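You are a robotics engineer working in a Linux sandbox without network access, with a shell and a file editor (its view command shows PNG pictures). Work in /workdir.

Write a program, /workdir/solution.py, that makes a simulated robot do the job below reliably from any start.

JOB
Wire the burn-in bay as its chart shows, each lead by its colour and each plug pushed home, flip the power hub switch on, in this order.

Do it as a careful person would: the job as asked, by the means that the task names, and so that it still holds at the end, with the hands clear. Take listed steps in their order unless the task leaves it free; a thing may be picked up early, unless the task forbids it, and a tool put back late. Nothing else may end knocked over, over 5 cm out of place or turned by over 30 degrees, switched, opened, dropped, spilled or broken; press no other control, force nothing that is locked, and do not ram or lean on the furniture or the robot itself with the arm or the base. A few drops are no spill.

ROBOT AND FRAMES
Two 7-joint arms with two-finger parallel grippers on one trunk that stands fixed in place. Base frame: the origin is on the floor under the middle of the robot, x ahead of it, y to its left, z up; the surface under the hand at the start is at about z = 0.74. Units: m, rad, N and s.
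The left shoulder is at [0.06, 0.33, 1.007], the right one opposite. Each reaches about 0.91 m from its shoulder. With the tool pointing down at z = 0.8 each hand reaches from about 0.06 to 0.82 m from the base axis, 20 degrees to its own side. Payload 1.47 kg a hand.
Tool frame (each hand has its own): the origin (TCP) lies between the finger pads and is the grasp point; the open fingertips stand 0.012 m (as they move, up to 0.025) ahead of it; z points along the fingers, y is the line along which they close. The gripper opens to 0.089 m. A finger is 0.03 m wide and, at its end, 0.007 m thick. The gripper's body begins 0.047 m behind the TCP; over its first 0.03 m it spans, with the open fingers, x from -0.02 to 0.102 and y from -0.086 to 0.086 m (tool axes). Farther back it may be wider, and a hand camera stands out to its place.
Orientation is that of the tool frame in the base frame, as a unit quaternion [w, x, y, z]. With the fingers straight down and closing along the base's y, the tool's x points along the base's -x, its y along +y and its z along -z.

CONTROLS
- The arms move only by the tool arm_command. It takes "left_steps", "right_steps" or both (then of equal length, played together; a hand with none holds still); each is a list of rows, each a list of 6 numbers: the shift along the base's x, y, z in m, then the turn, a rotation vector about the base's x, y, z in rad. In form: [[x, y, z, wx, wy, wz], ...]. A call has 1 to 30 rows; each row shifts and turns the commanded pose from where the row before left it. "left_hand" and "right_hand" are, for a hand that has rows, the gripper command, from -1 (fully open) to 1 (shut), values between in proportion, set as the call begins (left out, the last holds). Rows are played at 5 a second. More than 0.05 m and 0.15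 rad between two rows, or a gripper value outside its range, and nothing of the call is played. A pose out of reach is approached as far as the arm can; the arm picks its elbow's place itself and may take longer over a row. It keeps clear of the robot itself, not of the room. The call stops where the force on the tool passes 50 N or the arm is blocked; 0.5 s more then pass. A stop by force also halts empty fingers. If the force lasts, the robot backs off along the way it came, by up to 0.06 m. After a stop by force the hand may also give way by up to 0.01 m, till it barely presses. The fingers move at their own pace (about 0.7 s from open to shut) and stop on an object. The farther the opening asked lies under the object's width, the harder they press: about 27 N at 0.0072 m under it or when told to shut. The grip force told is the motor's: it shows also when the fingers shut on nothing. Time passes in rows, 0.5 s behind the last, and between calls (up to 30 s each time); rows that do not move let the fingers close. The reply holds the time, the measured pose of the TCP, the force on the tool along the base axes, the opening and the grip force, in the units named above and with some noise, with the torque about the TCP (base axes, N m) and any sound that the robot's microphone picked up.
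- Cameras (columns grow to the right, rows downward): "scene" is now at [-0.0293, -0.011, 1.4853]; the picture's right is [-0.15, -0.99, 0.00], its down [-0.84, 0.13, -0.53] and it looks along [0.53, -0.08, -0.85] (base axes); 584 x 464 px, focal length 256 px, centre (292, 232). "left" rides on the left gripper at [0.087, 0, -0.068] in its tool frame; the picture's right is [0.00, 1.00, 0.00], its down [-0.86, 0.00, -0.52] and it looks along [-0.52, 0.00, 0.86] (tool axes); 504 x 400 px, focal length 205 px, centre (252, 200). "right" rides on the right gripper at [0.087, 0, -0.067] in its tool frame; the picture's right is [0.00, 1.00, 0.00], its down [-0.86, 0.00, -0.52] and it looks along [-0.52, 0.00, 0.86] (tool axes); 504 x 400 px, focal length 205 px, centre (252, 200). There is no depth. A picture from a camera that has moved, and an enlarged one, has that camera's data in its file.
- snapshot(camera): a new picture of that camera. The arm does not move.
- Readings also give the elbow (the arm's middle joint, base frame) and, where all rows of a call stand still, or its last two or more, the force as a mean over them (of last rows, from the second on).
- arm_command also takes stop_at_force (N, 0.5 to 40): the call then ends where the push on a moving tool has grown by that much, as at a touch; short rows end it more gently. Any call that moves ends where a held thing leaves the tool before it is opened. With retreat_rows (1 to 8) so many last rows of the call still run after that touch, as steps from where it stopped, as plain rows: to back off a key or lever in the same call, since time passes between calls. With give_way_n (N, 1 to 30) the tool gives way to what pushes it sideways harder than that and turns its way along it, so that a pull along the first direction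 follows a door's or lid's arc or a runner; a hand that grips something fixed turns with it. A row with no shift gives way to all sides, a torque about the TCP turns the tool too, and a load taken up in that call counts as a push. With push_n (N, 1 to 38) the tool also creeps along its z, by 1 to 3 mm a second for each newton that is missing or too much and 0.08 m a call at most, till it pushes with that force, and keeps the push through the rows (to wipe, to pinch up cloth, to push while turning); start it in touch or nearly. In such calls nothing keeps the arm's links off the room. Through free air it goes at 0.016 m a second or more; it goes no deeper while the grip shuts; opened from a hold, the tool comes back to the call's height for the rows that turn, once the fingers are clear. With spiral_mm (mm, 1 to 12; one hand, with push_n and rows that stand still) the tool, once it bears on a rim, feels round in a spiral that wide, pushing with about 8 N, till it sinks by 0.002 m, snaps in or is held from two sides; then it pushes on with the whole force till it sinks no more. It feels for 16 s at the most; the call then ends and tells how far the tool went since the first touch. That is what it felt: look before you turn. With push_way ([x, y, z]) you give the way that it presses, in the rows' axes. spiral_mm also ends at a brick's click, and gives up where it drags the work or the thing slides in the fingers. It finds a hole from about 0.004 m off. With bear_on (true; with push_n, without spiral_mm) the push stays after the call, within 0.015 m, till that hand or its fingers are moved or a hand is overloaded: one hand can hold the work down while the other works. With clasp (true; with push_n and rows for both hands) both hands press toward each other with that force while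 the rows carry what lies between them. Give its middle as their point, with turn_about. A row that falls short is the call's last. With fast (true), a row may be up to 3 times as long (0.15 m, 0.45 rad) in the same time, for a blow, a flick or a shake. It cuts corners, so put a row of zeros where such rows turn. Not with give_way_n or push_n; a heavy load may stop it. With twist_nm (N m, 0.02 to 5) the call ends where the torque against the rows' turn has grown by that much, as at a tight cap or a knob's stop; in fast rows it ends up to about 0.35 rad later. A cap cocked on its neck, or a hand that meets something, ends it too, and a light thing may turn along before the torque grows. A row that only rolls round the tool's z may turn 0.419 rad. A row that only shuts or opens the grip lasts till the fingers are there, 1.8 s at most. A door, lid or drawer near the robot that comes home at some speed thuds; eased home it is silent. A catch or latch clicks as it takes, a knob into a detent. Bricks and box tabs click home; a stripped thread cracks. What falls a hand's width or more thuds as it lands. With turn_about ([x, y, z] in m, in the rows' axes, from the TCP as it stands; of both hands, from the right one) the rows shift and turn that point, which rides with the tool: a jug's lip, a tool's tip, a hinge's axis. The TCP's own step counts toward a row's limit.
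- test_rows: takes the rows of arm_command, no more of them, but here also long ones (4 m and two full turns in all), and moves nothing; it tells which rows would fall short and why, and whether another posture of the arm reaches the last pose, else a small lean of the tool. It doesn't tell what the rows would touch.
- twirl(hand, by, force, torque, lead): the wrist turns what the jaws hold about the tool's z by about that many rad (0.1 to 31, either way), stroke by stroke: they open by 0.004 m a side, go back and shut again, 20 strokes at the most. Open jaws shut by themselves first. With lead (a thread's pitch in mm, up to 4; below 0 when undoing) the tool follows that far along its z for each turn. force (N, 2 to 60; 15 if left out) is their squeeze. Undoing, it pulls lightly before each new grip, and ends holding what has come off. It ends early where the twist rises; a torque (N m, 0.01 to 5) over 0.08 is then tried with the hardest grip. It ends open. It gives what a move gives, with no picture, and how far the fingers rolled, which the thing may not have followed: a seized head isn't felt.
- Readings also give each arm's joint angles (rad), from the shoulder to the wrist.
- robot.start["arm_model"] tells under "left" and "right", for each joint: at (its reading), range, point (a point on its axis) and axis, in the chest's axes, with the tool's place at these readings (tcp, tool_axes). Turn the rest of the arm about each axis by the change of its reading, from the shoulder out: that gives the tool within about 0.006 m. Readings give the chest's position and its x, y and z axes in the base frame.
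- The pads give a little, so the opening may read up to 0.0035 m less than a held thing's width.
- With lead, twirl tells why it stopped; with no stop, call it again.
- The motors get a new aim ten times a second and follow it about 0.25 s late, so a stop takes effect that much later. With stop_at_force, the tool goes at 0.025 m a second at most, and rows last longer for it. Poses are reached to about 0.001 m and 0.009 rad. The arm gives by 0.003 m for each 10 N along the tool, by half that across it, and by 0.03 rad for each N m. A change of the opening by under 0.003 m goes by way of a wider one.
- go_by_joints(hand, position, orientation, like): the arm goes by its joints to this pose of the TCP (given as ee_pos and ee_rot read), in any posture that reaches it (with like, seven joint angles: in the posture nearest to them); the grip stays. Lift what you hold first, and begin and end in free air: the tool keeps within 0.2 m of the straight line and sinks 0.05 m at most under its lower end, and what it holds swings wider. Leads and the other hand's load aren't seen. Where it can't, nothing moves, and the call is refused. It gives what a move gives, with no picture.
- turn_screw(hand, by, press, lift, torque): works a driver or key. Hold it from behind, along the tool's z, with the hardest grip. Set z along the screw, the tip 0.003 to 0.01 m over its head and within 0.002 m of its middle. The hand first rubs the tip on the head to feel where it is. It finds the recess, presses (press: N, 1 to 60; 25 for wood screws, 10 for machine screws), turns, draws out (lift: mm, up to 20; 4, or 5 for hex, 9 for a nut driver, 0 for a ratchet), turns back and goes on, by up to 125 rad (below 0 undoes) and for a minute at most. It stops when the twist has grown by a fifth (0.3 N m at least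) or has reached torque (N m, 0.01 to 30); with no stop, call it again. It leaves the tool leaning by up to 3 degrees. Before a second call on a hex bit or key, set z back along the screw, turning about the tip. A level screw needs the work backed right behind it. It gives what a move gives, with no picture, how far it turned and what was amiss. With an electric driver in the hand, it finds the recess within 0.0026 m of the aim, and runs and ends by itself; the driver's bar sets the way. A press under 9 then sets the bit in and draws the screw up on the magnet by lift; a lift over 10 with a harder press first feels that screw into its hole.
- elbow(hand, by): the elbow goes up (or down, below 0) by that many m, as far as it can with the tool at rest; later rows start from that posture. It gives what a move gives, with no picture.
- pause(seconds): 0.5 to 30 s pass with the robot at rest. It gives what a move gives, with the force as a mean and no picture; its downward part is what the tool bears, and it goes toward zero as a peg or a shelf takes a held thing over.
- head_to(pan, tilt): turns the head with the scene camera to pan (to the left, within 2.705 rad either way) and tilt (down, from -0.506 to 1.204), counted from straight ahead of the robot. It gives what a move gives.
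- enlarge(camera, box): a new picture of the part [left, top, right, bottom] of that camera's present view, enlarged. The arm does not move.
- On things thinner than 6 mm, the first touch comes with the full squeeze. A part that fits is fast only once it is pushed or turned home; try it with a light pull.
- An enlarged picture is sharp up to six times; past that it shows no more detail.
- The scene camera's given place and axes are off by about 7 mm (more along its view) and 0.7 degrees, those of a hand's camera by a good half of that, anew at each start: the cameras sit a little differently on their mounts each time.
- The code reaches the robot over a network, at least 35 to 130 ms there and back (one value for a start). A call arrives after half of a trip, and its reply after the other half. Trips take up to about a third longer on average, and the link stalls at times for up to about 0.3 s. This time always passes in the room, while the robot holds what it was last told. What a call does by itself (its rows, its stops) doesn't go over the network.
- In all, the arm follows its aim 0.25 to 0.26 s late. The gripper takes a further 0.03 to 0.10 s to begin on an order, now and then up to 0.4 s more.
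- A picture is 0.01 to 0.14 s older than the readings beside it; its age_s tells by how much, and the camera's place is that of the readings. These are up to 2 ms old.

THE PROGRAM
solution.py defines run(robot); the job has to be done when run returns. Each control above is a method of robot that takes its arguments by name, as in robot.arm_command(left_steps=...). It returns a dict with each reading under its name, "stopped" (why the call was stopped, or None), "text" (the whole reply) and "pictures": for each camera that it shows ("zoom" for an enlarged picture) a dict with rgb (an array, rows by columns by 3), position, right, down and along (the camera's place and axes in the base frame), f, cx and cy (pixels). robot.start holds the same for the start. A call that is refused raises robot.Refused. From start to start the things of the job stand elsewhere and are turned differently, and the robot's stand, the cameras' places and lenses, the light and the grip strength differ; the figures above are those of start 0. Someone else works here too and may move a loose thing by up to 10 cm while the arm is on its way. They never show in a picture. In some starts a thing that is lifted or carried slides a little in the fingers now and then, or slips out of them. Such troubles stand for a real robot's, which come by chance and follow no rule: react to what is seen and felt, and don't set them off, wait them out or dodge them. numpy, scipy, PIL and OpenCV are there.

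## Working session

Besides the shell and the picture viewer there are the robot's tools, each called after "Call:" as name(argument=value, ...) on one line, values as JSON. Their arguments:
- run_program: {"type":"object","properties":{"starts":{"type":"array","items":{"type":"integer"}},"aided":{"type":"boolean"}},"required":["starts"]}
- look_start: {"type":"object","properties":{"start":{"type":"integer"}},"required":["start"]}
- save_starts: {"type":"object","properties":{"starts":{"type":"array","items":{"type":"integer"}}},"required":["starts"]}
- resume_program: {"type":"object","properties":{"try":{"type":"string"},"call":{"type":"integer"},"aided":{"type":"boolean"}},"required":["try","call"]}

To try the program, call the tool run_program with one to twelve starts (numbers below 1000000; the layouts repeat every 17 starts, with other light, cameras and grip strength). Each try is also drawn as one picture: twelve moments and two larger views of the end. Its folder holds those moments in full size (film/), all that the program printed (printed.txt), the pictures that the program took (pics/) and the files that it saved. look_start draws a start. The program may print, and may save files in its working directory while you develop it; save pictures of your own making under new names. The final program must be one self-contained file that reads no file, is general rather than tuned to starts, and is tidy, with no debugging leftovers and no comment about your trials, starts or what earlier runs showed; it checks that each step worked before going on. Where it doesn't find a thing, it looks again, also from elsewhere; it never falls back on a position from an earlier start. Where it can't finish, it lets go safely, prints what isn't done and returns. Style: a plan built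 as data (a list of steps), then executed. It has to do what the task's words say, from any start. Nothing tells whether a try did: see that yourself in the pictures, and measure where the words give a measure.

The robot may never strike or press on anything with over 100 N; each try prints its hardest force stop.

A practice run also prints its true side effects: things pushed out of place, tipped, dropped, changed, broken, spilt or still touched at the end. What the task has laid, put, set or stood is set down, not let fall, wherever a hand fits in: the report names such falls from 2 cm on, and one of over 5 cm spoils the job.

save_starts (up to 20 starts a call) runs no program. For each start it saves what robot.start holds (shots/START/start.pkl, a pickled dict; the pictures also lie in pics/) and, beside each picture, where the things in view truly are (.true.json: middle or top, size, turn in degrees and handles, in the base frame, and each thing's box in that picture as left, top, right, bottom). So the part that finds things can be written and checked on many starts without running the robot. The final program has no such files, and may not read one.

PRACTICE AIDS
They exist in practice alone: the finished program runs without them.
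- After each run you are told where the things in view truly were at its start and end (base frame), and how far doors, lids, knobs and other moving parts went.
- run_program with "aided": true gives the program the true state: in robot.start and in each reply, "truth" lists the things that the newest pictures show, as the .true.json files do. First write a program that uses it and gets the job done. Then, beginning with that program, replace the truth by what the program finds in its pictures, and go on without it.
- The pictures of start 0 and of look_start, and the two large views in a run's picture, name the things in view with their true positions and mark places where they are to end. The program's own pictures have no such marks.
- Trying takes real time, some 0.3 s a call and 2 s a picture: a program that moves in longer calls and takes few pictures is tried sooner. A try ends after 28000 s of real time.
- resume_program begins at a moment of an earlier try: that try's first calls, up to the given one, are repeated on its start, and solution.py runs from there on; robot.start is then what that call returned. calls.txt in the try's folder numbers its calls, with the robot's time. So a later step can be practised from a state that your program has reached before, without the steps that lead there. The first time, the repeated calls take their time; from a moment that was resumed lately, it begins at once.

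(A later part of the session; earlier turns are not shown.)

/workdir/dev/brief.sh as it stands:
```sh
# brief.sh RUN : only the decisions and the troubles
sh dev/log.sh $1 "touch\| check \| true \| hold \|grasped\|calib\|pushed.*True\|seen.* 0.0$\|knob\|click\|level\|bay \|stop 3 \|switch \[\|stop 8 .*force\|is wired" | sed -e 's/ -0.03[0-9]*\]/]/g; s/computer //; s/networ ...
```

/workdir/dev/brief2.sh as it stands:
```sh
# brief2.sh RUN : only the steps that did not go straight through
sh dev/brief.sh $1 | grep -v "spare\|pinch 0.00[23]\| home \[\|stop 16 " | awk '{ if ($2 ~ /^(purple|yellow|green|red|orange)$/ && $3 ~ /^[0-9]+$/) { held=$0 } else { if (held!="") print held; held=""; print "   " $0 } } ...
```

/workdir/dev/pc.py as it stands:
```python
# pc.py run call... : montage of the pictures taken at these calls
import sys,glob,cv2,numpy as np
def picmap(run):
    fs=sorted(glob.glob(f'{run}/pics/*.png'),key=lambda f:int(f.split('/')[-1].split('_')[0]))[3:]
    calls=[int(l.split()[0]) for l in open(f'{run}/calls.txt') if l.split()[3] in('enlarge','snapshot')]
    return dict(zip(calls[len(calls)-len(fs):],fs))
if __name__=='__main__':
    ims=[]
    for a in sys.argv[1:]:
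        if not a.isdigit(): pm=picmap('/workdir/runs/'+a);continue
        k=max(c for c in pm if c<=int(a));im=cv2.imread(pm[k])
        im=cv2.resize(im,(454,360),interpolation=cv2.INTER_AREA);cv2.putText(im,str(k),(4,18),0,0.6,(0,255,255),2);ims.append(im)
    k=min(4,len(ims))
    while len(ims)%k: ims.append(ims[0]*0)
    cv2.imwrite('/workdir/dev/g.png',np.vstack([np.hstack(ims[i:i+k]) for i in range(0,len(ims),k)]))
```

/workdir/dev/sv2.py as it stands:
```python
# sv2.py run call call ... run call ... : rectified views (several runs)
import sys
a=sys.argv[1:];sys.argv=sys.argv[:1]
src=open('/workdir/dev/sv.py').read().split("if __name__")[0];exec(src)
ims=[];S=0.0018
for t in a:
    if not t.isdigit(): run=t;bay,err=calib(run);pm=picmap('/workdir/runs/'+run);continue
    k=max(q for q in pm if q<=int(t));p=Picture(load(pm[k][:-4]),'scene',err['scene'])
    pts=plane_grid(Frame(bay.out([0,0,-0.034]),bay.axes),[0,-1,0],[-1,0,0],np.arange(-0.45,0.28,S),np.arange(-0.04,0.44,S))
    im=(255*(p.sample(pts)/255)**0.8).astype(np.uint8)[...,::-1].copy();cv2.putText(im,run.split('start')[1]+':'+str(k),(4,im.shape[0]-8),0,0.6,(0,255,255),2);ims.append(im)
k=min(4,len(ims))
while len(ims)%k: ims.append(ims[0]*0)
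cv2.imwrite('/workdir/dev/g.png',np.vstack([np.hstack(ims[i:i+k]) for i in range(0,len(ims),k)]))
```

View /workdir/dev/g1.png

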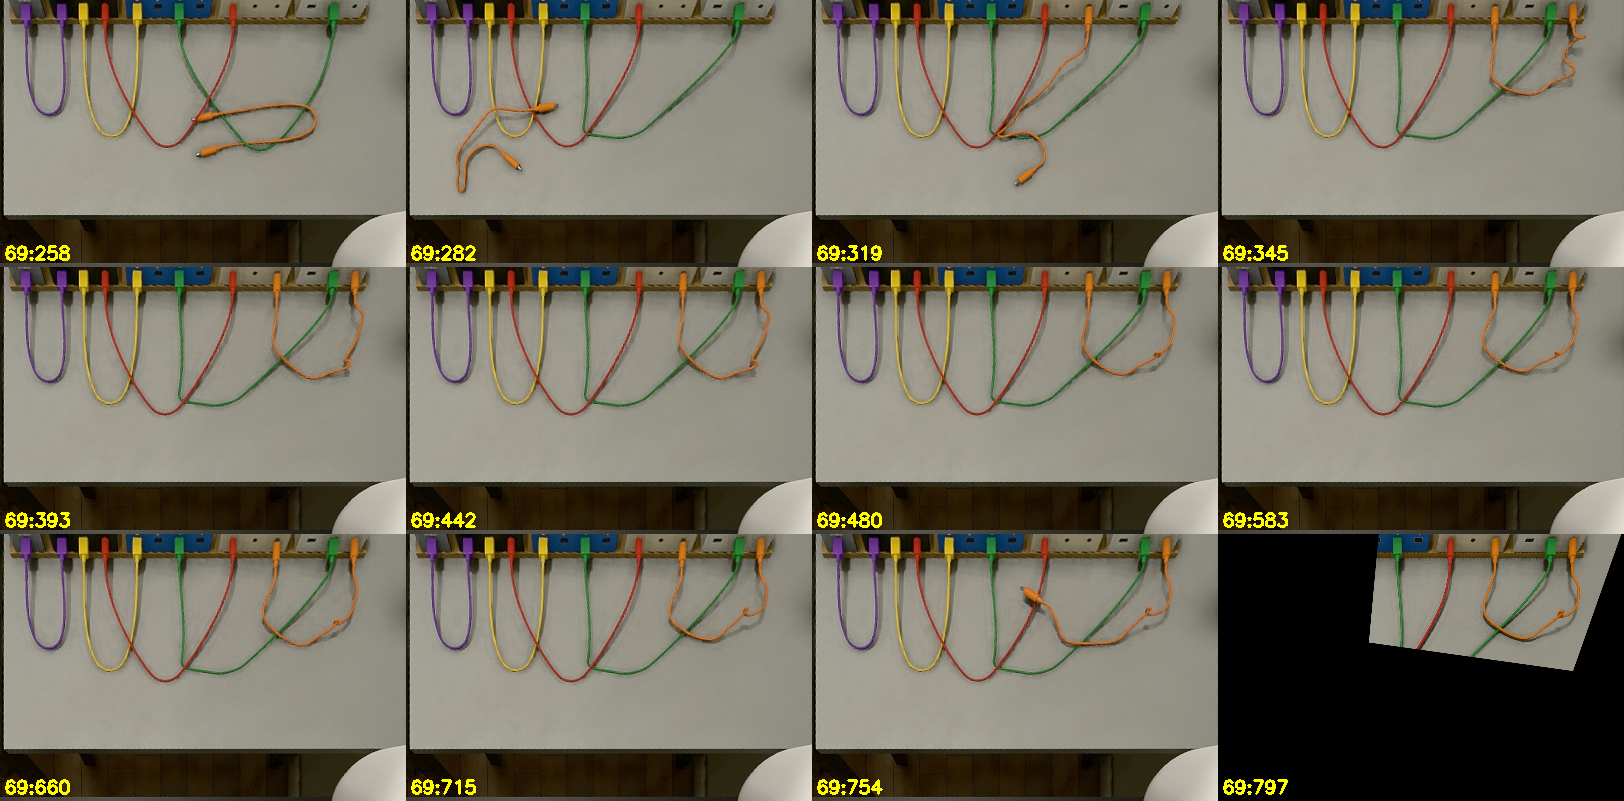

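```bash
cd /workdir && for s in 75 80 72; do echo == $s; sh dev/brief2.sh 029_start$s | grep -v "travel right" | cut -c1-120; done
```

```text
== 75
49 purple 3 [-0.059 0.083] -100.0 dock USB left 0
   57 stop 5.0 r5 the held thing left the tool; the commanded pose is now the 
   58 purple lead: the plug was held back or lost on the way
65 purple 3 [-0.057 0.083] -100.0 dock USB left 1
   65 tow 0.054 True [-0.058 0.139] -51.8 left [-0.1 0.11] -51.8082
136 yellow 3 [-0.178 0.187] -105.0 black NET left 0
   139 yellow lead: the hand cannot get at the plug
142 yellow 3 [-0.198 0.192] -95.0 black NET left 0
   145 yellow lead: the hand cannot get at the plug
148 yellow 3 [-0.178 0.187] -105.0 black NET left 1
   148 tow 0.054 True [-0.161 0.243] 69.6 right [-0.12 0.23] 69.6942
219 green 2 [-0.043 0.007] 54.9 white NET right 0
   219 tow 0.09 True [-0.065 -0.092] 59.2 right [-0.14 -0.04] 59.2434
   231 stop 4 r2 force
238 green 3 [-0.084 0.04] 59.9 white NET right 0
   238 tow 0.058 True [-0.084 -0.015] 24.4 right [-0.14 0.05] 24.4689
257 green 2 [-0.086 0.084] 39.9 white NET right 0
   263 stop 5 r3 force
   264 stop 5 r3 force
   264 green lead: the fingers came down on something
268 green 2 [-0.087 0.102] 29.9 white NET right 0
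   271 green lead: the hand cannot get at the plug
274 green 2 [-0.086 0.084] 39.9 white NET right 1
   274 tow 0.054 True [-0.129 0.046] 46.6 right [-0.18 0.08] 46.6311
294 green 3 [-0.142 0.126] 54.9 white NET right 0
320 green 1 [-0.102 0.091] 29.9 switch 3 right 0
372 red 1 [-0.289 0.141] -95.0 hub A right 0
398 orange 3 [-0.234 -0.001] 59.9 white 12 V right 0
   401 seen [0.313 -0.181 0.746] 55.5041 [0.023 0.029 0. ] 0.011
   401 tow 0.054 False [-0.266 -0.049] 48.9 right [-0.28 0.11] 48.9645
422 orange 5 [-0.242 0.153] 54.9 white 12 V right 0
448 orange 4 [-0.206 -0.006] 74.9 hub C right 0
   451 seen [0.338 -0.188 0.746] 73.1862 [0.023 0.029 0. ] 0.039
   451 tow 0.086 False [-0.206 -0.093] -60.1 right [-0.22 -0.16] -60.1716
472 orange 5 [-0.269 -0.091] 139.9 hub C right 0
   472 tow 0.054 True [-0.223 -0.128] -37.189 right [-0.16 -0.07] -82.189
492 orange 5 [-0.167 -0.013] 99.9 hub C right 0
== 80
78 purple 3 [-0.144 0.208] -95.1 black USB left 0
   81 purple lead: no plug lies where one seemed to
84 purple 3 [-0.144 0.208] -95.1 black USB left 3
   84 tow 0.054 True [-0.133 0.264] 61.5 right [-0.08 0.26] 61.5023
117 purple 2 [-0.104 0.212] -105.1 black USB left 1
   117 tow 0.122 True [-0.058 0.328] 43.8 left [-0.1 0.35] 43.8646
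154 purple 1 [-0.167 0.257] -150.1 black USB left 1
   154 tow 0.054 True [-0.117 0.285] 24.6 left [-0.1 0.29] 69.6451
173 purple 1 [-0.13 0.235] -120.1 black USB left 0
   176 purple lead: no plug lies where one seemed to
179 purple 1 [-0.13 0.235] -120.1 black USB left 3
   179 tow 0.054 True [-0.099 0.283] 49.8 right [-0.08 0.26] 72.3706
198 purple 1 [-0.095 0.199] -105.1 black USB left 0
   201 purple lead: no plug lies where one seemed to
204 purple 1 [-0.095 0.199] -105.1 black USB left 3
   204 tow 0.086 True [-0.065 0.284] 61.0 right [-0.08 0.35] 61.0508
223 purple 2 [-0.141 0.264] -130.1 black USB left 1
   223 tow 0.054 True [-0.104 0.308] 46.5 left [-0.08 0.29] 69.0552
320 green 3 [-0.057 -0.041] 104.8 white NET right 0
   320 tow 0.234 False [-0.022 -0.263] 73.1 right [-0.26 0.05] 73.1344
   333 stop 4 r2 force
340 green 4 [-0.03 0.096] -0.1 white NET right 0
   346 stop 5 r5 force
   347 stop 5 r7 force
   347 green lead: the fingers came down on something
351 green 4 [-0.073 0.11] 34.8 white NET right 0
   357 stop 5 r5 force
   358 stop 5 r5 force
   358 green lead: the fingers came down on something
362 green 4 [-0.033 0.094] 9.8 white NET right 1
   362 tow 0.182 False [-0.199 0.026] 33.7 right [-0.24 -0.01] 33.7705
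   375 stop 4 r2 force
382 green 4 [-0.08 0.069] 9.8 white NET right 0
   392 stop 5 r3 force
   393 stop 5 r5 force
   393 green lead: the fingers came down on something
397 green 4 [-0.106 0.082] 24.8 white NET right 0
   400 green lead: the hand cannot get at the plug
403 green 4 [-0.08 0.069] 9.8 white NET right 1
   403 tow 0.194 False [-0.251 -0.015] 37.5 right [-0.2 -0.1] 37.5904
   416 stop 4 r2 force
423 green 3 [-0.084 0.054] 44.8 white NET right 0
449 green 1 [-0.135 0.031] 39.8 switch 3 right 0
501 red 1 [-0.308 0.167] -105.1 hub A right 0
527 orange 3 [-0.286 0.147] 134.8 white 12 V right 0
553 orange 3 [-0.264 0.034] 104.8 hub C right 0
== 72
49 purple 3 [-0.078 0.235] -114.9 dock USB left 0
   49 tow 0.186 False [-0.032 0.386] -6.1 left [-0.24 0.29] -6.1364
72 purple 2 [-0.083 0.198] -39.9 dock USB left 0
   78 stop 5 r5 force
125 yellow 2 [-0.194 0.16] -99.9 black NET left 0
   131 stop 5 r5 force
177 green 2 [-0.085 0.099] 100.0 white NET right 0
203 green 1 [-0.151 0.011] 70.0 switch 3 right 0
255 red 1 [-0.304 0.101] -99.9 hub A right 0
282 orange 4 [-0.102 -0.025] 85.0 white 12 V right 0
   285 seen [0.444 -0.205 0.746] 81.9978 [0.023 0.026 0. ] 0.07
   285 tow 0.102 False [-0.111 -0.131] 88.8 right [-0.16 -0.22] 88.8216
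305 orange 3 [-0.14 -0.115] 75.0 white 12 V right 0
   308 orange lead: the hand cannot get at the plug
311 orange 3 [-0.149 -0.094] 70.0 white 12 V right 0
   314 orange lead: the hand cannot get at the plug
317 orange 3 [-0.14 -0.115] 75.0 white 12 V right 1
   317 tow 0.054 True [-0.153 -0.172] 82.1 right [-0.1 -0.19] 82.1636
362 orange 3 [-0.133 -0.064] 60.0 hub C right 0
   365 seen [0.413 -0.244 0.746] 57.7952 [0.023 0.026 0. ] 0.001
   365 tow 0.054 False [-0.163 -0.113] 52.8 right [-0.18 -0.16] 52.8396
385 orange 4 [-0.149 -0.098] 70.0 hub C right 1
   385 tow 0.054 True [-0.17 -0.152] 64.272 right [-0.14 -0.16] 41.772
404 orange 6 [-0.093 -0.11] 45.0 hub C right 0
   407 seen [0.45 -0.29 0.746] 46.1978 [0.023 0.026 0. ] 0.003
```

```bash
cd /workdir && awk '{n=substr($1,2)+0} n>=49&&n<=270' runs/029_start80/trace.txt | grep "true\|seen\|grasp\|PRINT" | cut -c1-150; python dev/pc.py 029_start80 81 106 176 201 && cp dev/g.png dev/g1.png; python dev/sv2.py 029_start80 49 78 117 154 173 223 243 340 && python - <<'EOF'
import cv2,numpy as np
a=cv2.imread('/workdir/dev/g1.png');b=cv2.imread('/workdir/dev/g.png');a=cv2.resize(a,(b.shape[1],int(a.shape[0]*b.shape[1]/a.shape[1])));cv2.imwrite('/workdir/dev/g.png',np.vstack([a,b]))
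EOF
```

```text
[55 100s]   true purple plug [ 0.496 -0.006  0.744] -120 90 in hand [  21.772    0.715 -118.218]
[55 102s] seen [ 0.495 -0.006  0.745] -119.5274 [0.027 0.026 0.   ] 0.0
[59 106s] grasped 0.0159 [ 17.893   0.    -22.924]
[65 125s]   true purple plug [0.502 0.211 0.779] -1 90 in hand [ 17.252  -0.102 -23.535]
[81 154s]   true purple plug [0.434 0.043 0.749] 175 87 in hand [   4.943  -20.721 -113.289]
[81 155s] PRINT purple lead: no plug lies where one seemed to
[106 191s]   true purple plug [0.485 0.031 0.75 ] -109 88 in hand [  22.713   -7.353 -112.   ]
[106 192s] seen [0.487 0.033 0.745] -105.722 [0.027 0.026 0.   ] 0.0
[110 196s] grasped 0.0093 [ 17.538  -0.    -23.348]
[110 196s] PRINT purple lead: the fingers do not hold the plug squarely
[139 246s]   true purple plug [0.447 0.086 0.748] 31 90 in hand [  -7.917   -0.353 -111.105]
[139 249s] seen [0.424 0.072 0.745] -148.5984 [0.027 0.026 0.   ] 0.0
[146 257s] grasped 0.0097 [ 18.394  -0.    -25.186]
[146 257s] PRINT purple lead: the fingers do not hold the plug squarely
[176 294s]   true purple plug [0.474 0.078 0.748] 62 90 in hand [  -4.624   -3.917 -113.114]
[176 295s] PRINT purple lead: no plug lies where one seemed to
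[201 325s]   true purple plug [0.504 0.046 0.749] 75 90 in hand [  -8.53    -3.039 -112.615]
[201 326s] PRINT purple lead: no plug lies where one seemed to
[245 388s]   true purple plug [0.492 0.069 0.746] 66 90 in hand [  -9.528   -3.129 -113.716]
[245 389s] seen [0.481 0.043 0.745] -114.129 [0.027 0.026 0.   ] 0.0
[249 393s] grasped 0.0169 [ 18.388   0.    -23.5  ]
[255 403s]   true purple plug [0.474 0.151 0.779] -180 90 in hand [ -9.6    -0.655 -22.601]
```

View /workdir/dev/g.png

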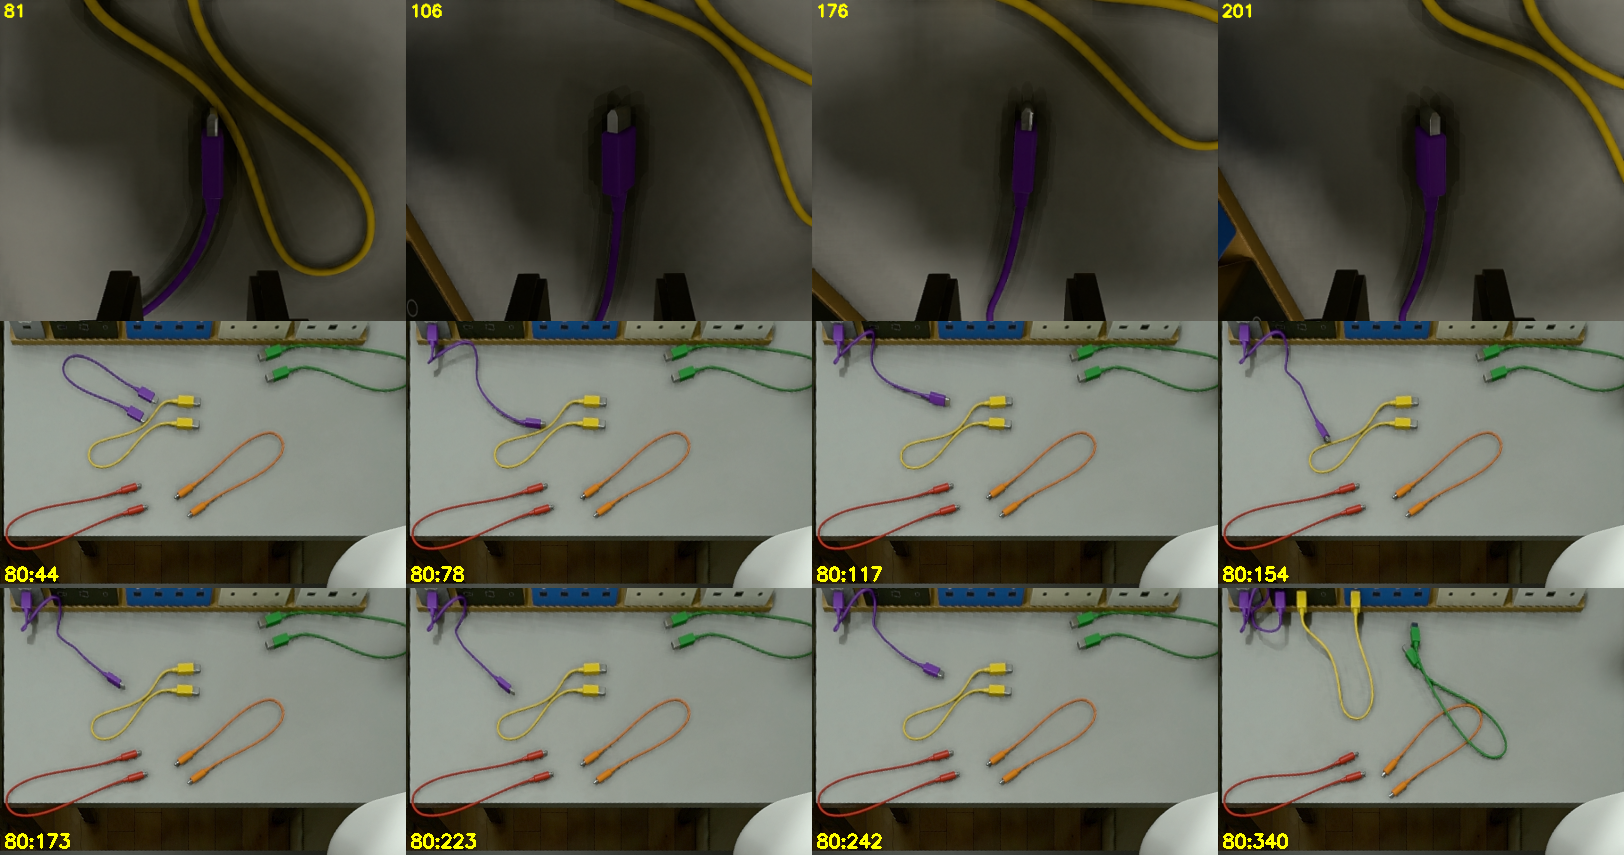

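```bash
cd /workdir && cat dev/mkprobe.py; cat dev/p5.py | head -30; grep -n "bay\|calib" runs/029_start80/trace.txt | head
```

```text
# mkprobe.py RUN probe.py : solution.py = sources + debug + probe, with that run's calibration
import sys,re,glob
t=open(f'/workdir/runs/{sys.argv[1]}/trace.txt').read()
v=lambda s:[float(x) for x in s.split()]
bay=v(re.search(r'bay \[(.*)\]',t)[1]);err={k:v(x) for k,x in re.findall(r'calib (\w+) \[(.*)\]',t)}
src=''.join(open(f).read() for f in sorted(glob.glob('/workdir/dev/src/*.py'))+['/workdir/dev/debug.py','/workdir/dev/probe_head.py'])
open('/workdir/solution.py','w').write(src+f'\nBAY0={bay}\nERR0={err}\n'+open(sys.argv[2]).read())

_fetch = Job.fetch
_DONE = set()
def _forced(self, arm, colour, *a):
    _fetch(self, arm, colour, *a)
    if colour not in _DONE and len(self.anchors(colour)) == 1:
        _DONE.add(colour)
        self.survey()
        trace("DRAW", colour, self.anchors(colour)[0].name)
        self.draw_out(*self.anchors(colour))
Job.fetch = _forced
4:[49 92s] bay [ 594.07  -180.426  778.25    -1.792]
5:[49 92s] calib left [ 2.797  1.364  0.881 -3.979 -1.161  4.053]
6:[49 92s] calib right [ 3.287  3.689 -0.492 -3.07  -1.245 12.224]
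7:[49 92s] calib scene [  0.976   3.414 -21.202  -9.774   9.053  16.132]
229:[619 965s] PRINT The bay is wired and the power hub is on.
```

```bash
cd /workdir && ls && ls dev | head -100 && wc -l dev/src/*.py && cat dev/build.sh dev/final.sh && diff -r dev/src dev/src_029 && echo same
```

```text
__pycache__
dev
pics
runs
shots
solution.py
start0
042_left.png
ba0.py
brief.sh
brief2.sh
build.sh
d_job_009.py
debug.py
env.py
exp1.py
exp2.py
exp3.py
exp4.py
final.sh
g.png
g1.png
g2.png
grid.py
kin.py
lay.py
lib0.py
lib1.py
log.sh
m0.png
m1.png
m2.png
mkprobe.py
mont.py
p1.py
p2.py
p3.py
p4.py
p5.py
p6.py
p7.py
pc.py
pic.py
probe_head.py
src
src_010
src_017
src_021
src_023
src_027
src_029
surv.py
sv.py
sv2.py
t_cal.py
t_check.py
t_cross.py
t_dist.py
t_e28.py
t_e66.py
t_edge.py
t_elbow.py
t_elbow2.py
t_elbow3.py
t_elbow4.py
t_fit.py
t_geo.py
t_guess.py
t_hand.py
t_hand2.py
t_hand3.py
t_hold.py
t_hover.py
t_hsv.py
t_len.py
t_map.py
t_plan.py
t_room.py
t_room2.py
t_see.py
t_tmp.py
x0.npy
  432 dev/src/a_base.py
  190 dev/src/b_bay.py
  272 dev/src/c_see.py
  712 dev/src/d_job.py
 1606 total
cd /workdir && cat dev/src/*.py dev/debug.py > solution.py && python -m py_compile solution.py
# the solution without traces and without the debug module
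cd /workdir && cat dev/src/*.py | grep -v '^ *trace(' > solution.py && python -m py_compile solution.py
same
```

```bash
cd /workdir && cat dev/src/a_base.py
```

```text
"""Wires the burn-in bay as its chart shows and then switches the power hub on.

The head camera finds the bay, reads the chart and surveys the leads. The hand cameras are
calibrated on the bay's own row of sockets; they measure each plug on the bench, in the
fingers and in its socket. A plug is held from above, with the hand camera over its tip.
"""
from collections import Counter, namedtuple
from functools import lru_cache
from itertools import combinations, product

import cv2
import numpy as np
from scipy import ndimage
from scipy.optimize import least_squares
from scipy.spatial.transform import Rotation

# --------------------------------------------------------------------------- the equipment

# The bay's frame starts at the hub's middle socket: x into the devices, y to the left, z up.
Socket = namedtuple("Socket", "name kind along")
SOCKETS = [
    Socket("drive dock USB", "usb", 0.392),
    Socket("black computer USB", "usb", 0.331),
    Socket("black computer NET", "net", 0.294),
    Socket("black computer 12 V", "power", 0.257),
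    Socket("network switch 1", "net", 0.202),
    Socket("network switch 2", "net", 0.166),
    Socket("network switch 3", "net", 0.130),
    Socket("network switch 4", "net", 0.094),
    Socket("power hub A", "power", 0.038),
    Socket("power hub B", "power", 0.0),
    Socket("power hub C", "power", -0.038),
    Socket("white computer USB", "usb", -0.097),
    Socket("white computer NET", "net", -0.134),
    Socket("white computer 12 V", "power", -0.171),
]
SOCKET_HALF_SIZE = {"usb": (0.0072, 0.0035), "net": (0.0072, 0.0053), "power": (0.0038, 0.0038)}
SOCKET_HEIGHT = 0.038
BENCH_GUESS = 0.74
BLUE_BOX = {"along": 0.148, "width": 0.146}
CHART_PANEL_WIDTH = 0.152
# Boxes, as their extents in x, y and z: the row of devices, and the two that stand taller.
DEVICES = [((0.0, 0.105), (-0.194, 0.42), (-0.026, 0.024)), ((0.0, 0.105), (-0.059, 0.059), (0.0, 0.027)),
           ((0.0, 0.105), (0.235, 0.349), (0.0, 0.029))]
BOARD = ((-0.010, 0.125), (-0.205, 0.432), (-0.038, -0.025))
KNOB = ((0.042, 0.062), (-0.016, 0.016), (0.030, 0.046))
SIDE_WALL = ((-1.0, 1.0), (-1.0, -0.315), (-1.0, 1.0))
KNOB_OFF, KNOB_TRAVEL, KNOB_THICKNESS = np.array([0.052, 0.008, 0.039]), 0.016, 0.007
BENCH_X, BENCH_Y = (-0.345, 0.02), (-0.30, 0.445)  # the part of the bench before the devices

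# A plug's frame starts at its shoulder, where the tip leaves the body: x along the tip, z up.
Shape = namedtuple("Shape", "width height tip tip_width tip_height round")
SHAPES = {
    "usb": Shape(0.016, 0.009, 0.009, 0.012, 0.0045, False),
    "net": Shape(0.015, 0.012, 0.013, 0.0117, 0.008, False),
    "power": Shape(0.012, 0.012, 0.010, 0.0055, 0.0055, True),
}
BODY, BOOT, CABLE = 0.028, 0.010, 0.004
LEAD_SLACK = 0.23  # a cable is about this much longer than its sockets are apart
GRIP_BACK = 0.0185  # from a plug's shoulder to the middle of the fingers

# Hues of the leads in degrees, in the order of the chart's list.
HUES = {"purple": 272, "yellow": 47, "green": 132, "red": 2, "orange": 25}
BLUE_HUE = 216
DIM_CHROMA = 50  # in shade this deep, a lead's hue may pass for its neighbour's
GLOW_REACH = 0.015  # how far a lead's colour tints the bench
PLUG_SCORE = 0.8
TRACE_STEP = 0.004

MAX_GAP = 0.089
FINGER_WIDTH, FINGER_THICKNESS, FINGER_REACH = 0.030, 0.007, 0.025
# A finger's outline, from its tip up: height over the TCP, reach outward from its pad, half width.
FINGER_OUTLINE = np.array([(-FINGER_REACH, FINGER_THICKNESS, 0.015), (-0.0165, 0.0135, 0.015),
                           (0.015, 0.0135, 0.015), (0.021, 0.017, 0.015), (0.0305, 0.033, 0.008),
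                           (0.0425, 0.052, 0.008)])
PARK = {"left": (0.40, 0.36, 1.05), "right": (0.45, -0.33, 1.10)}
# The right elbow's y, on account of the side wall: well clear, time to swing it in, too near.
ELBOW_CLEAR, ELBOW_LIMIT, ELBOW_NEAR = -0.295, -0.325, -0.36
# Postures to try: the joint that is set, and the upper arm's lean and roll (joints 1 and 2).
POSTURES = ([(2, -0.3 * roll, roll) for roll in (0.0, 0.4, -0.4, 0.8, -0.8, 1.2, -1.2, 1.6, 2.0)]
            + [(1, lean, 1.5) for lean in (-0.9, -1.1)])
FOLDING_REACH = 0.33
EASE_OFF = 0.02  # the way back after a cable has held the hand up
FLIP = np.diag([1.0, -1.0, -1.0])


class Trouble(Exception):
    """A step could not be done."""


# -------------------------------------------------------------------------------- geometry

def turn(yaw=0.0, pitch=0.0, roll=0.0):
    return Rotation.from_euler("ZYX", [yaw, pitch, roll]).as_matrix()


def angles_of(matrix):
    return Rotation.from_matrix(matrix).as_euler("ZYX")


def spin(vector):
    return cv2.Rodrigues(np.asarray(vector, float))[0]


def wrap(angle):
    return (angle + np.pi) % (2 * np.pi) - np.pi


def heading(yaw):
    return np.array([np.cos(yaw), np.sin(yaw), 0.0])


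def facing(place, way):
    """A level frame at a place, with its x along some way."""
    return Frame(place, turn(np.arctan2(way[1], way[0])))


def ramp(values, low, high):
    return np.clip((values - low) / (high - low), 0.0, 1.0)


def floats(values):
    return [float(v) for v in values]


class Frame:
    """A place and a set of axes."""

    def __init__(self, origin, axes):
        self.origin, self.axes = np.array(origin, float), np.array(axes, float)

    def out(self, points):
        return np.asarray(points, float) @ self.axes.T + self.origin

    def into(self, points):
        return (np.asarray(points, float) - self.origin) @ self.axes

    def __matmul__(self, other):
        return Frame(self.out(other.origin), self.axes @ other.axes)

    def inverse(self):
        return Frame(-self.origin @ self.axes, self.axes.T)

    @property
    def yaw(self):
        return np.arctan2(self.axes[1, 0], self.axes[0, 0])


class Picture:
    """A picture with its camera's pose; the mount error (shift, turn) corrects that pose."""

    def __init__(self, data, camera, error=np.zeros(6)):
        self.data, self.camera, self.rgb = data, camera, np.asarray(data["rgb"])
        self.f, self.centre = data["f"], np.array([data["cx"], data["cy"]]) - 0.5
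        given = Frame(data["position"], np.array([data["right"], data["down"], data["along"]]).T)
        self.frame = given @ Frame(error[:3], spin(error[3:]))
        self.size = np.array(self.rgb.shape[1::-1])

    def corrected(self, error):
        return Picture(self.data, self.camera, error)

    def project(self, points):
        local = self.frame.into(points)
        return local[..., :2] / np.maximum(local[..., 2:], 1e-3) * self.f + self.centre

    def on_level(self, pixels, height):
        """Where the rays through these pixels meet a level plane."""
        flat = (np.asarray(pixels, float) - self.centre) / self.f
        rays = np.concatenate([flat, np.ones_like(flat[..., :1])], -1) @ self.frame.axes.T
        return self.frame.origin + rays * (height - self.frame.origin[2]) / rays[..., 2:]

    def shows(self, points, margin=2):
        pixels = self.project(points)
        return np.all((pixels > margin) & (pixels < self.size - margin), -1)

    def sample(self, points, image=None):
        """The image's values at a grid of points in space."""
        pixels = np.clip(self.project(points), -1e4, 1e4).astype(np.float32)
        image = self.rgb if image is None else image
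        return cv2.remap(image, pixels[..., 0], pixels[..., 1], cv2.INTER_LINEAR)

    def blank(self, image, corners):
        """Clears the part of an image that shows a box."""
        ends = np.array(list(combinations(corners, 2)))
        points = np.linspace(ends[:, 0], ends[:, 1], 30).reshape(-1, 3)
        points = points[self.frame.into(points)[:, 2] > 0.01]
        if len(points) > 2:
            cv2.fillConvexPoly(image, cv2.convexHull(np.round(self.project(points)).astype(np.int32)), 0.0)


# ---------------------------------------------------------------------------------- motion

def rows_between(start, end, step):
    """The rows that lead straight from one aim (place, angles) to another."""
    shift, change = np.subtract(end[0], start[0]), np.subtract(end[1], start[1])
    count = 1 + int(max(np.linalg.norm(shift) / step, np.linalg.norm(change) / 0.12))
    axes = [turn(*angles) for angles in np.linspace(start[1], end[1], count + 1)]
    return [floats(np.r_[shift / count, cv2.Rodrigues(b @ a.T)[0].ravel()]) for a, b in zip(axes, axes[1:])]


class Arm:
    """One arm. Its aim is a place and (yaw, pitch, roll); all zero is down, camera ahead."""

    def __init__(self, rig, side):
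        self.rig, self.side = rig, side
        self.sign = 1 if side == "right" else -1
        self.model = rig.robot.start["arm_model"][side]
        self.chest = np.array(rig.reply["chest position"])
        self.shoulder = self.chest + self.model["point"][0]
        self.limits = np.array(self.model["range"]).T
        self.parked = False
        self.angles = np.zeros(3)
        self.take_measured_aim()

    def read(self, name):
        return self.rig.reply[f"{self.side}_{name}"]

    @property
    def gap(self):
        return self.read("finger_gap")

    @property
    def hand(self):
        """The measured TCP, with axes turned so that z points up the fingers."""
        axes = Rotation.from_quat(np.roll(self.read("ee_rot"), -1)).as_matrix() @ FLIP
        return Frame(self.read("ee_pos"), axes)

    def take_measured_aim(self):
        angles = angles_of(self.hand.axes)
        angles[0] = self.angles[0] + wrap(angles[0] - self.angles[0])
        self.place, self.angles = self.hand.origin, angles

    def bearing(self, place):
        return np.arctan2(place[1] - self.shoulder[1], place[0] - self.shoulder[0])

    def forward(self, joints):
        """The TCP's frame, the elbow's place and the Jacobian at these joint angles."""
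        link, points, axes = Frame(self.chest, np.eye(3)), [], []
        for point, axis, rest, joint in zip(self.model["point"], self.model["axis"],
                                            self.model["at"], joints):
            points.append(link.out(point))
            axes.append(link.axes @ axis)
            turned = spin(np.array(axis) * (joint - rest))
            link = link @ Frame(point - turned @ point, turned)
        tool = link @ Frame(self.model["tcp"], np.array(self.model["tool_axes"]).T)
        return tool, points[3], np.c_[np.cross(axes, tool.origin - points), axes].T

    def posture(self, place, angles, fixed, lean, roll):
        """Joint angles for an aim, with one joint of the upper arm fixed; None if out of reach."""
        axes, bearing = turn(*angles) @ FLIP, self.bearing(place)
        seed = [self.sign * bearing - roll, lean, roll, 2.0, 0, 0.8, self.sign * (bearing - angles[0])]
        weights = np.array([1, 1, 1, 0.3, 0.3, 0.3, 0.01])

        def misfit(joints):
            tool = self.forward(joints)[0]
            return weights * np.r_[tool.origin - place, cv2.Rodrigues(tool.axes @ axes.T)[0].ravel(),
                                   joints[fixed] - seed[fixed]]

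        low, high = self.limits[0] + 0.04, self.limits[1] - 0.04
        fit = least_squares(misfit, np.clip(seed, low + 0.01, high - 0.01),
                            lambda joints: weights[:, None] * np.r_[self.forward(joints)[2], np.eye(7)[[fixed]]],
                            bounds=(low, high), max_nfev=40)
        return fit.x if np.linalg.norm(fit.fun) < 0.001 else None

    def elbow_room(self, joints, route):
        """The elbow's least y along a route of aims, if the joints turn as little as they can.

        Less is counted beyond a joint's limit and near a singularity, where the elbow may swing.
        """
        least = self.forward(joints)[1][1]
        for start, end in zip(route, route[1:]):
            for row in rows_between(start, end, 0.008):
                _, elbow, jacobian = self.forward(joints)
                joints = joints + np.linalg.pinv(jacobian, 0.003) @ row
                beyond = max(0.0, *(self.limits[0] - joints), *(joints - self.limits[1]))
                cramped = max(0.0, 0.1 - np.linalg.norm(jacobian, -2))
                least = min(least, elbow[1] - 0.2 * beyond - 3 * cramped)
        return least

    def best_posture(self, route, sway):
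        """The posture at a route's start that keeps the elbow off the wall, and the room left.

        On the way into it, the tool may be at most so far from that start.
        """
        now, best = np.array(self.read("joint angles")), (None, -1.0)
        for posture in POSTURES:
            joints = self.posture(*route[0], *posture)
            way = [] if joints is None else [self.forward(between) for between in np.linspace(now, joints, 9)]
            if way and all(np.linalg.norm(tool.origin - route[0][0]) < sway for tool, _, _ in way):
                ys = [elbow[1] for _, elbow, _ in way]
                room = (min(ELBOW_CLEAR, self.elbow_room(joints, route))
                        - 3 * max(0.0, min(ELBOW_LIMIT - 0.01, ys[0]) - min(ys)))
                if room > best[1] + 0.003:
                    best = joints, room
                if room >= ELBOW_CLEAR:
                    break
        return best

    def go_by_joints(self, place, angles, joints):
        quaternion = np.roll(Rotation.from_matrix(turn(*angles) @ FLIP).as_quat(), 1)
        try:
            reply = self.rig.call("go_by_joints", hand=self.side, position=floats(place),
                                  orientation=floats(quaternion), like=floats(joints))
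        except self.rig.robot.Refused:
            return False
        self.place, self.angles, self.parked = np.array(place), np.array(angles), False
        if reply["stopped"]:
            self.take_measured_aim()
        return not reply["stopped"]

    def travel(self, place, angles, onward=()):
        """Goes through free air, into a posture for going on to some places. False if it cannot."""
        angles = [self.bearing(place) + self.wrist(place, angles[0]), angles[1], angles[2]]
        joints, room = self.best_posture([(stop, angles) for stop in (place, *onward)], np.inf)
        trace("travel", self.side, room, joints) if room < ELBOW_CLEAR or joints[1] < -0.85 else None
        if joints is None or (onward and room < ELBOW_NEAR):
            return False
        return self.go_by_joints(place, angles, joints)

    def spare_wall(self, route):
        """In free air: changes the posture if the elbow would drift to the wall along a route."""
        route = [(self.place, self.angles), *route]
        room = self.elbow_room(self.read("joint angles"), route)
        if room < ELBOW_LIMIT:
            joints, better = self.best_posture(route, 0.025)
            trace("spare", room, better)
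            if better > room + 0.005:
                self.go_by_joints(self.place, self.angles, joints)

    def wrist(self, place, yaw):
        """About how far the last joint is turned with the hand upright at this place."""
        return wrap(yaw - self.bearing(place))

    def folding(self, place):
        """How far a place lies inside the circle in which the arm has to fold up tightly."""
        return max(0.0, FOLDING_REACH - np.linalg.norm((place - self.shoulder)[:2]))

    def reaches(self, place, yaw):
        """Whether the upright hand can work at this place, with room to spare in the wrist."""
        distance, wrist = np.linalg.norm((place - self.shoulder)[:2]), self.wrist(place, yaw)
        walled_in = self.side == "right" and distance < 0.35 and wrist > 2.2
        return 0.22 < distance < 0.69 and abs(wrist) < 2.85 and not walled_in

    def move(self, place=None, angles=None, gap=None, step=0.03, rest=0, **options):
        """Moves in a straight line, then rests for some rows. False if the move was stopped."""
        place = self.place if place is None else np.array(place, float)
        angles = self.angles if angles is None else np.array(angles, float)
        rows = rows_between((self.place, self.angles), (place, angles), step) + [[0.0] * 6] * rest
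        if gap is not None:
            options[f"{self.side}_hand"] = float(1 - 2 * gap / MAX_GAP)
        start, self.parked = self.angles, False
        for first in range(0, len(rows), 30):
            options[f"{self.side}_steps"] = rows[first:first + 30]
            reply = self.rig.call("arm_command", **options)
            if reply["stopped"] or "push_n" in options:
                self.angles = (start + angles) / 2
                self.take_measured_aim()
                return not reply["stopped"]
        self.place, self.angles = place, angles
        return True

    def follow(self, route, onward, **options):
        """Moves from aim to aim and spares the wall for those to come; if stopped, it eases off.

        Toward the shoulder, where the folding arm swings its elbow out, it goes in short legs.
        """
        for index, aim in enumerate(route):
            start = self.place
            legs = 1 + int(np.linalg.norm(aim[0] - start) / 0.05) if self.folding(aim[0]) else 1
            for place, angles in np.linspace((start, self.angles), aim, legs + 1)[1:]:
                if not self.move(place, angles, **options):
                    back = start - self.place
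                    self.shift(back * EASE_OFF / max(np.linalg.norm(back), EASE_OFF), **options)
                    self.spare_wall([])
                    return False
                self.spare_wall((route + onward)[index:index + 3])
        return True

    def shift(self, by, **options):
        return self.move(self.place + by, **options)

    def rise(self, height, **options):
        return self.place[2] >= height or self.move([self.place[0], self.place[1], height], **options)

    def park(self):
        if not self.parked:
            self.parked = self.travel(PARK[self.side], np.zeros(3))


class Rig:
    """The robot's arms and cameras, with its latest reply."""

    def __init__(self, robot):
        self.robot, self.reply, self.sounds = robot, robot.start, []
        self.arms = {side: Arm(self, side) for side in ("left", "right")}
        self.views = {name: Picture(data, name) for name, data in robot.start["pictures"].items()}
        self.errors = {name: np.zeros(6) for name in self.views}
        self.mounts = {side: arm.hand.inverse() @ self.views[side].frame
                       for side, arm in self.arms.items()}

    def call(self, control, **arguments):
        reply = getattr(self.robot, control)(**arguments)
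        if "left_ee_pos" in reply:
            self.reply = reply
            self.sounds += [line for line in reply["text"].splitlines() if line.startswith("heard")]
        return reply

    def snapshot(self, camera):
        self.views[camera] = Picture(self.call("snapshot", camera=camera)["pictures"][camera], camera)
        return self.views[camera].corrected(self.errors[camera])

    def close_up(self, camera, points):
        """An enlarged picture of the part of the view that holds these points."""
        view = self.views[camera].corrected(self.errors[camera])
        if camera in self.arms:
            view.frame = self.lens(camera, self.arms[camera].hand)
        pixels = view.project(points).reshape(-1, 2)
        low, high = np.clip([pixels.min(0), pixels.max(0)], 0, view.size)
        half = view.size / 2 * np.clip(max((high - low) / view.size), 1 / 6, 1)
        if half[0] > 0.45 * view.size[0]:
            return self.snapshot(camera)
        middle = np.clip((low + high) / 2, half, view.size - half)
        box = [int(round(v)) for v in np.r_[middle - half, middle + half]]
        data = self.call("enlarge", camera=camera, box=box)["pictures"]["zoom"]
        return Picture(data, camera, self.errors[camera])

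    def lens(self, side, hand):
        """The frame of a hand's camera when the hand is at this frame."""
        error = self.errors[side]
        return hand @ self.mounts[side] @ Frame(error[:3], spin(error[3:]))
```

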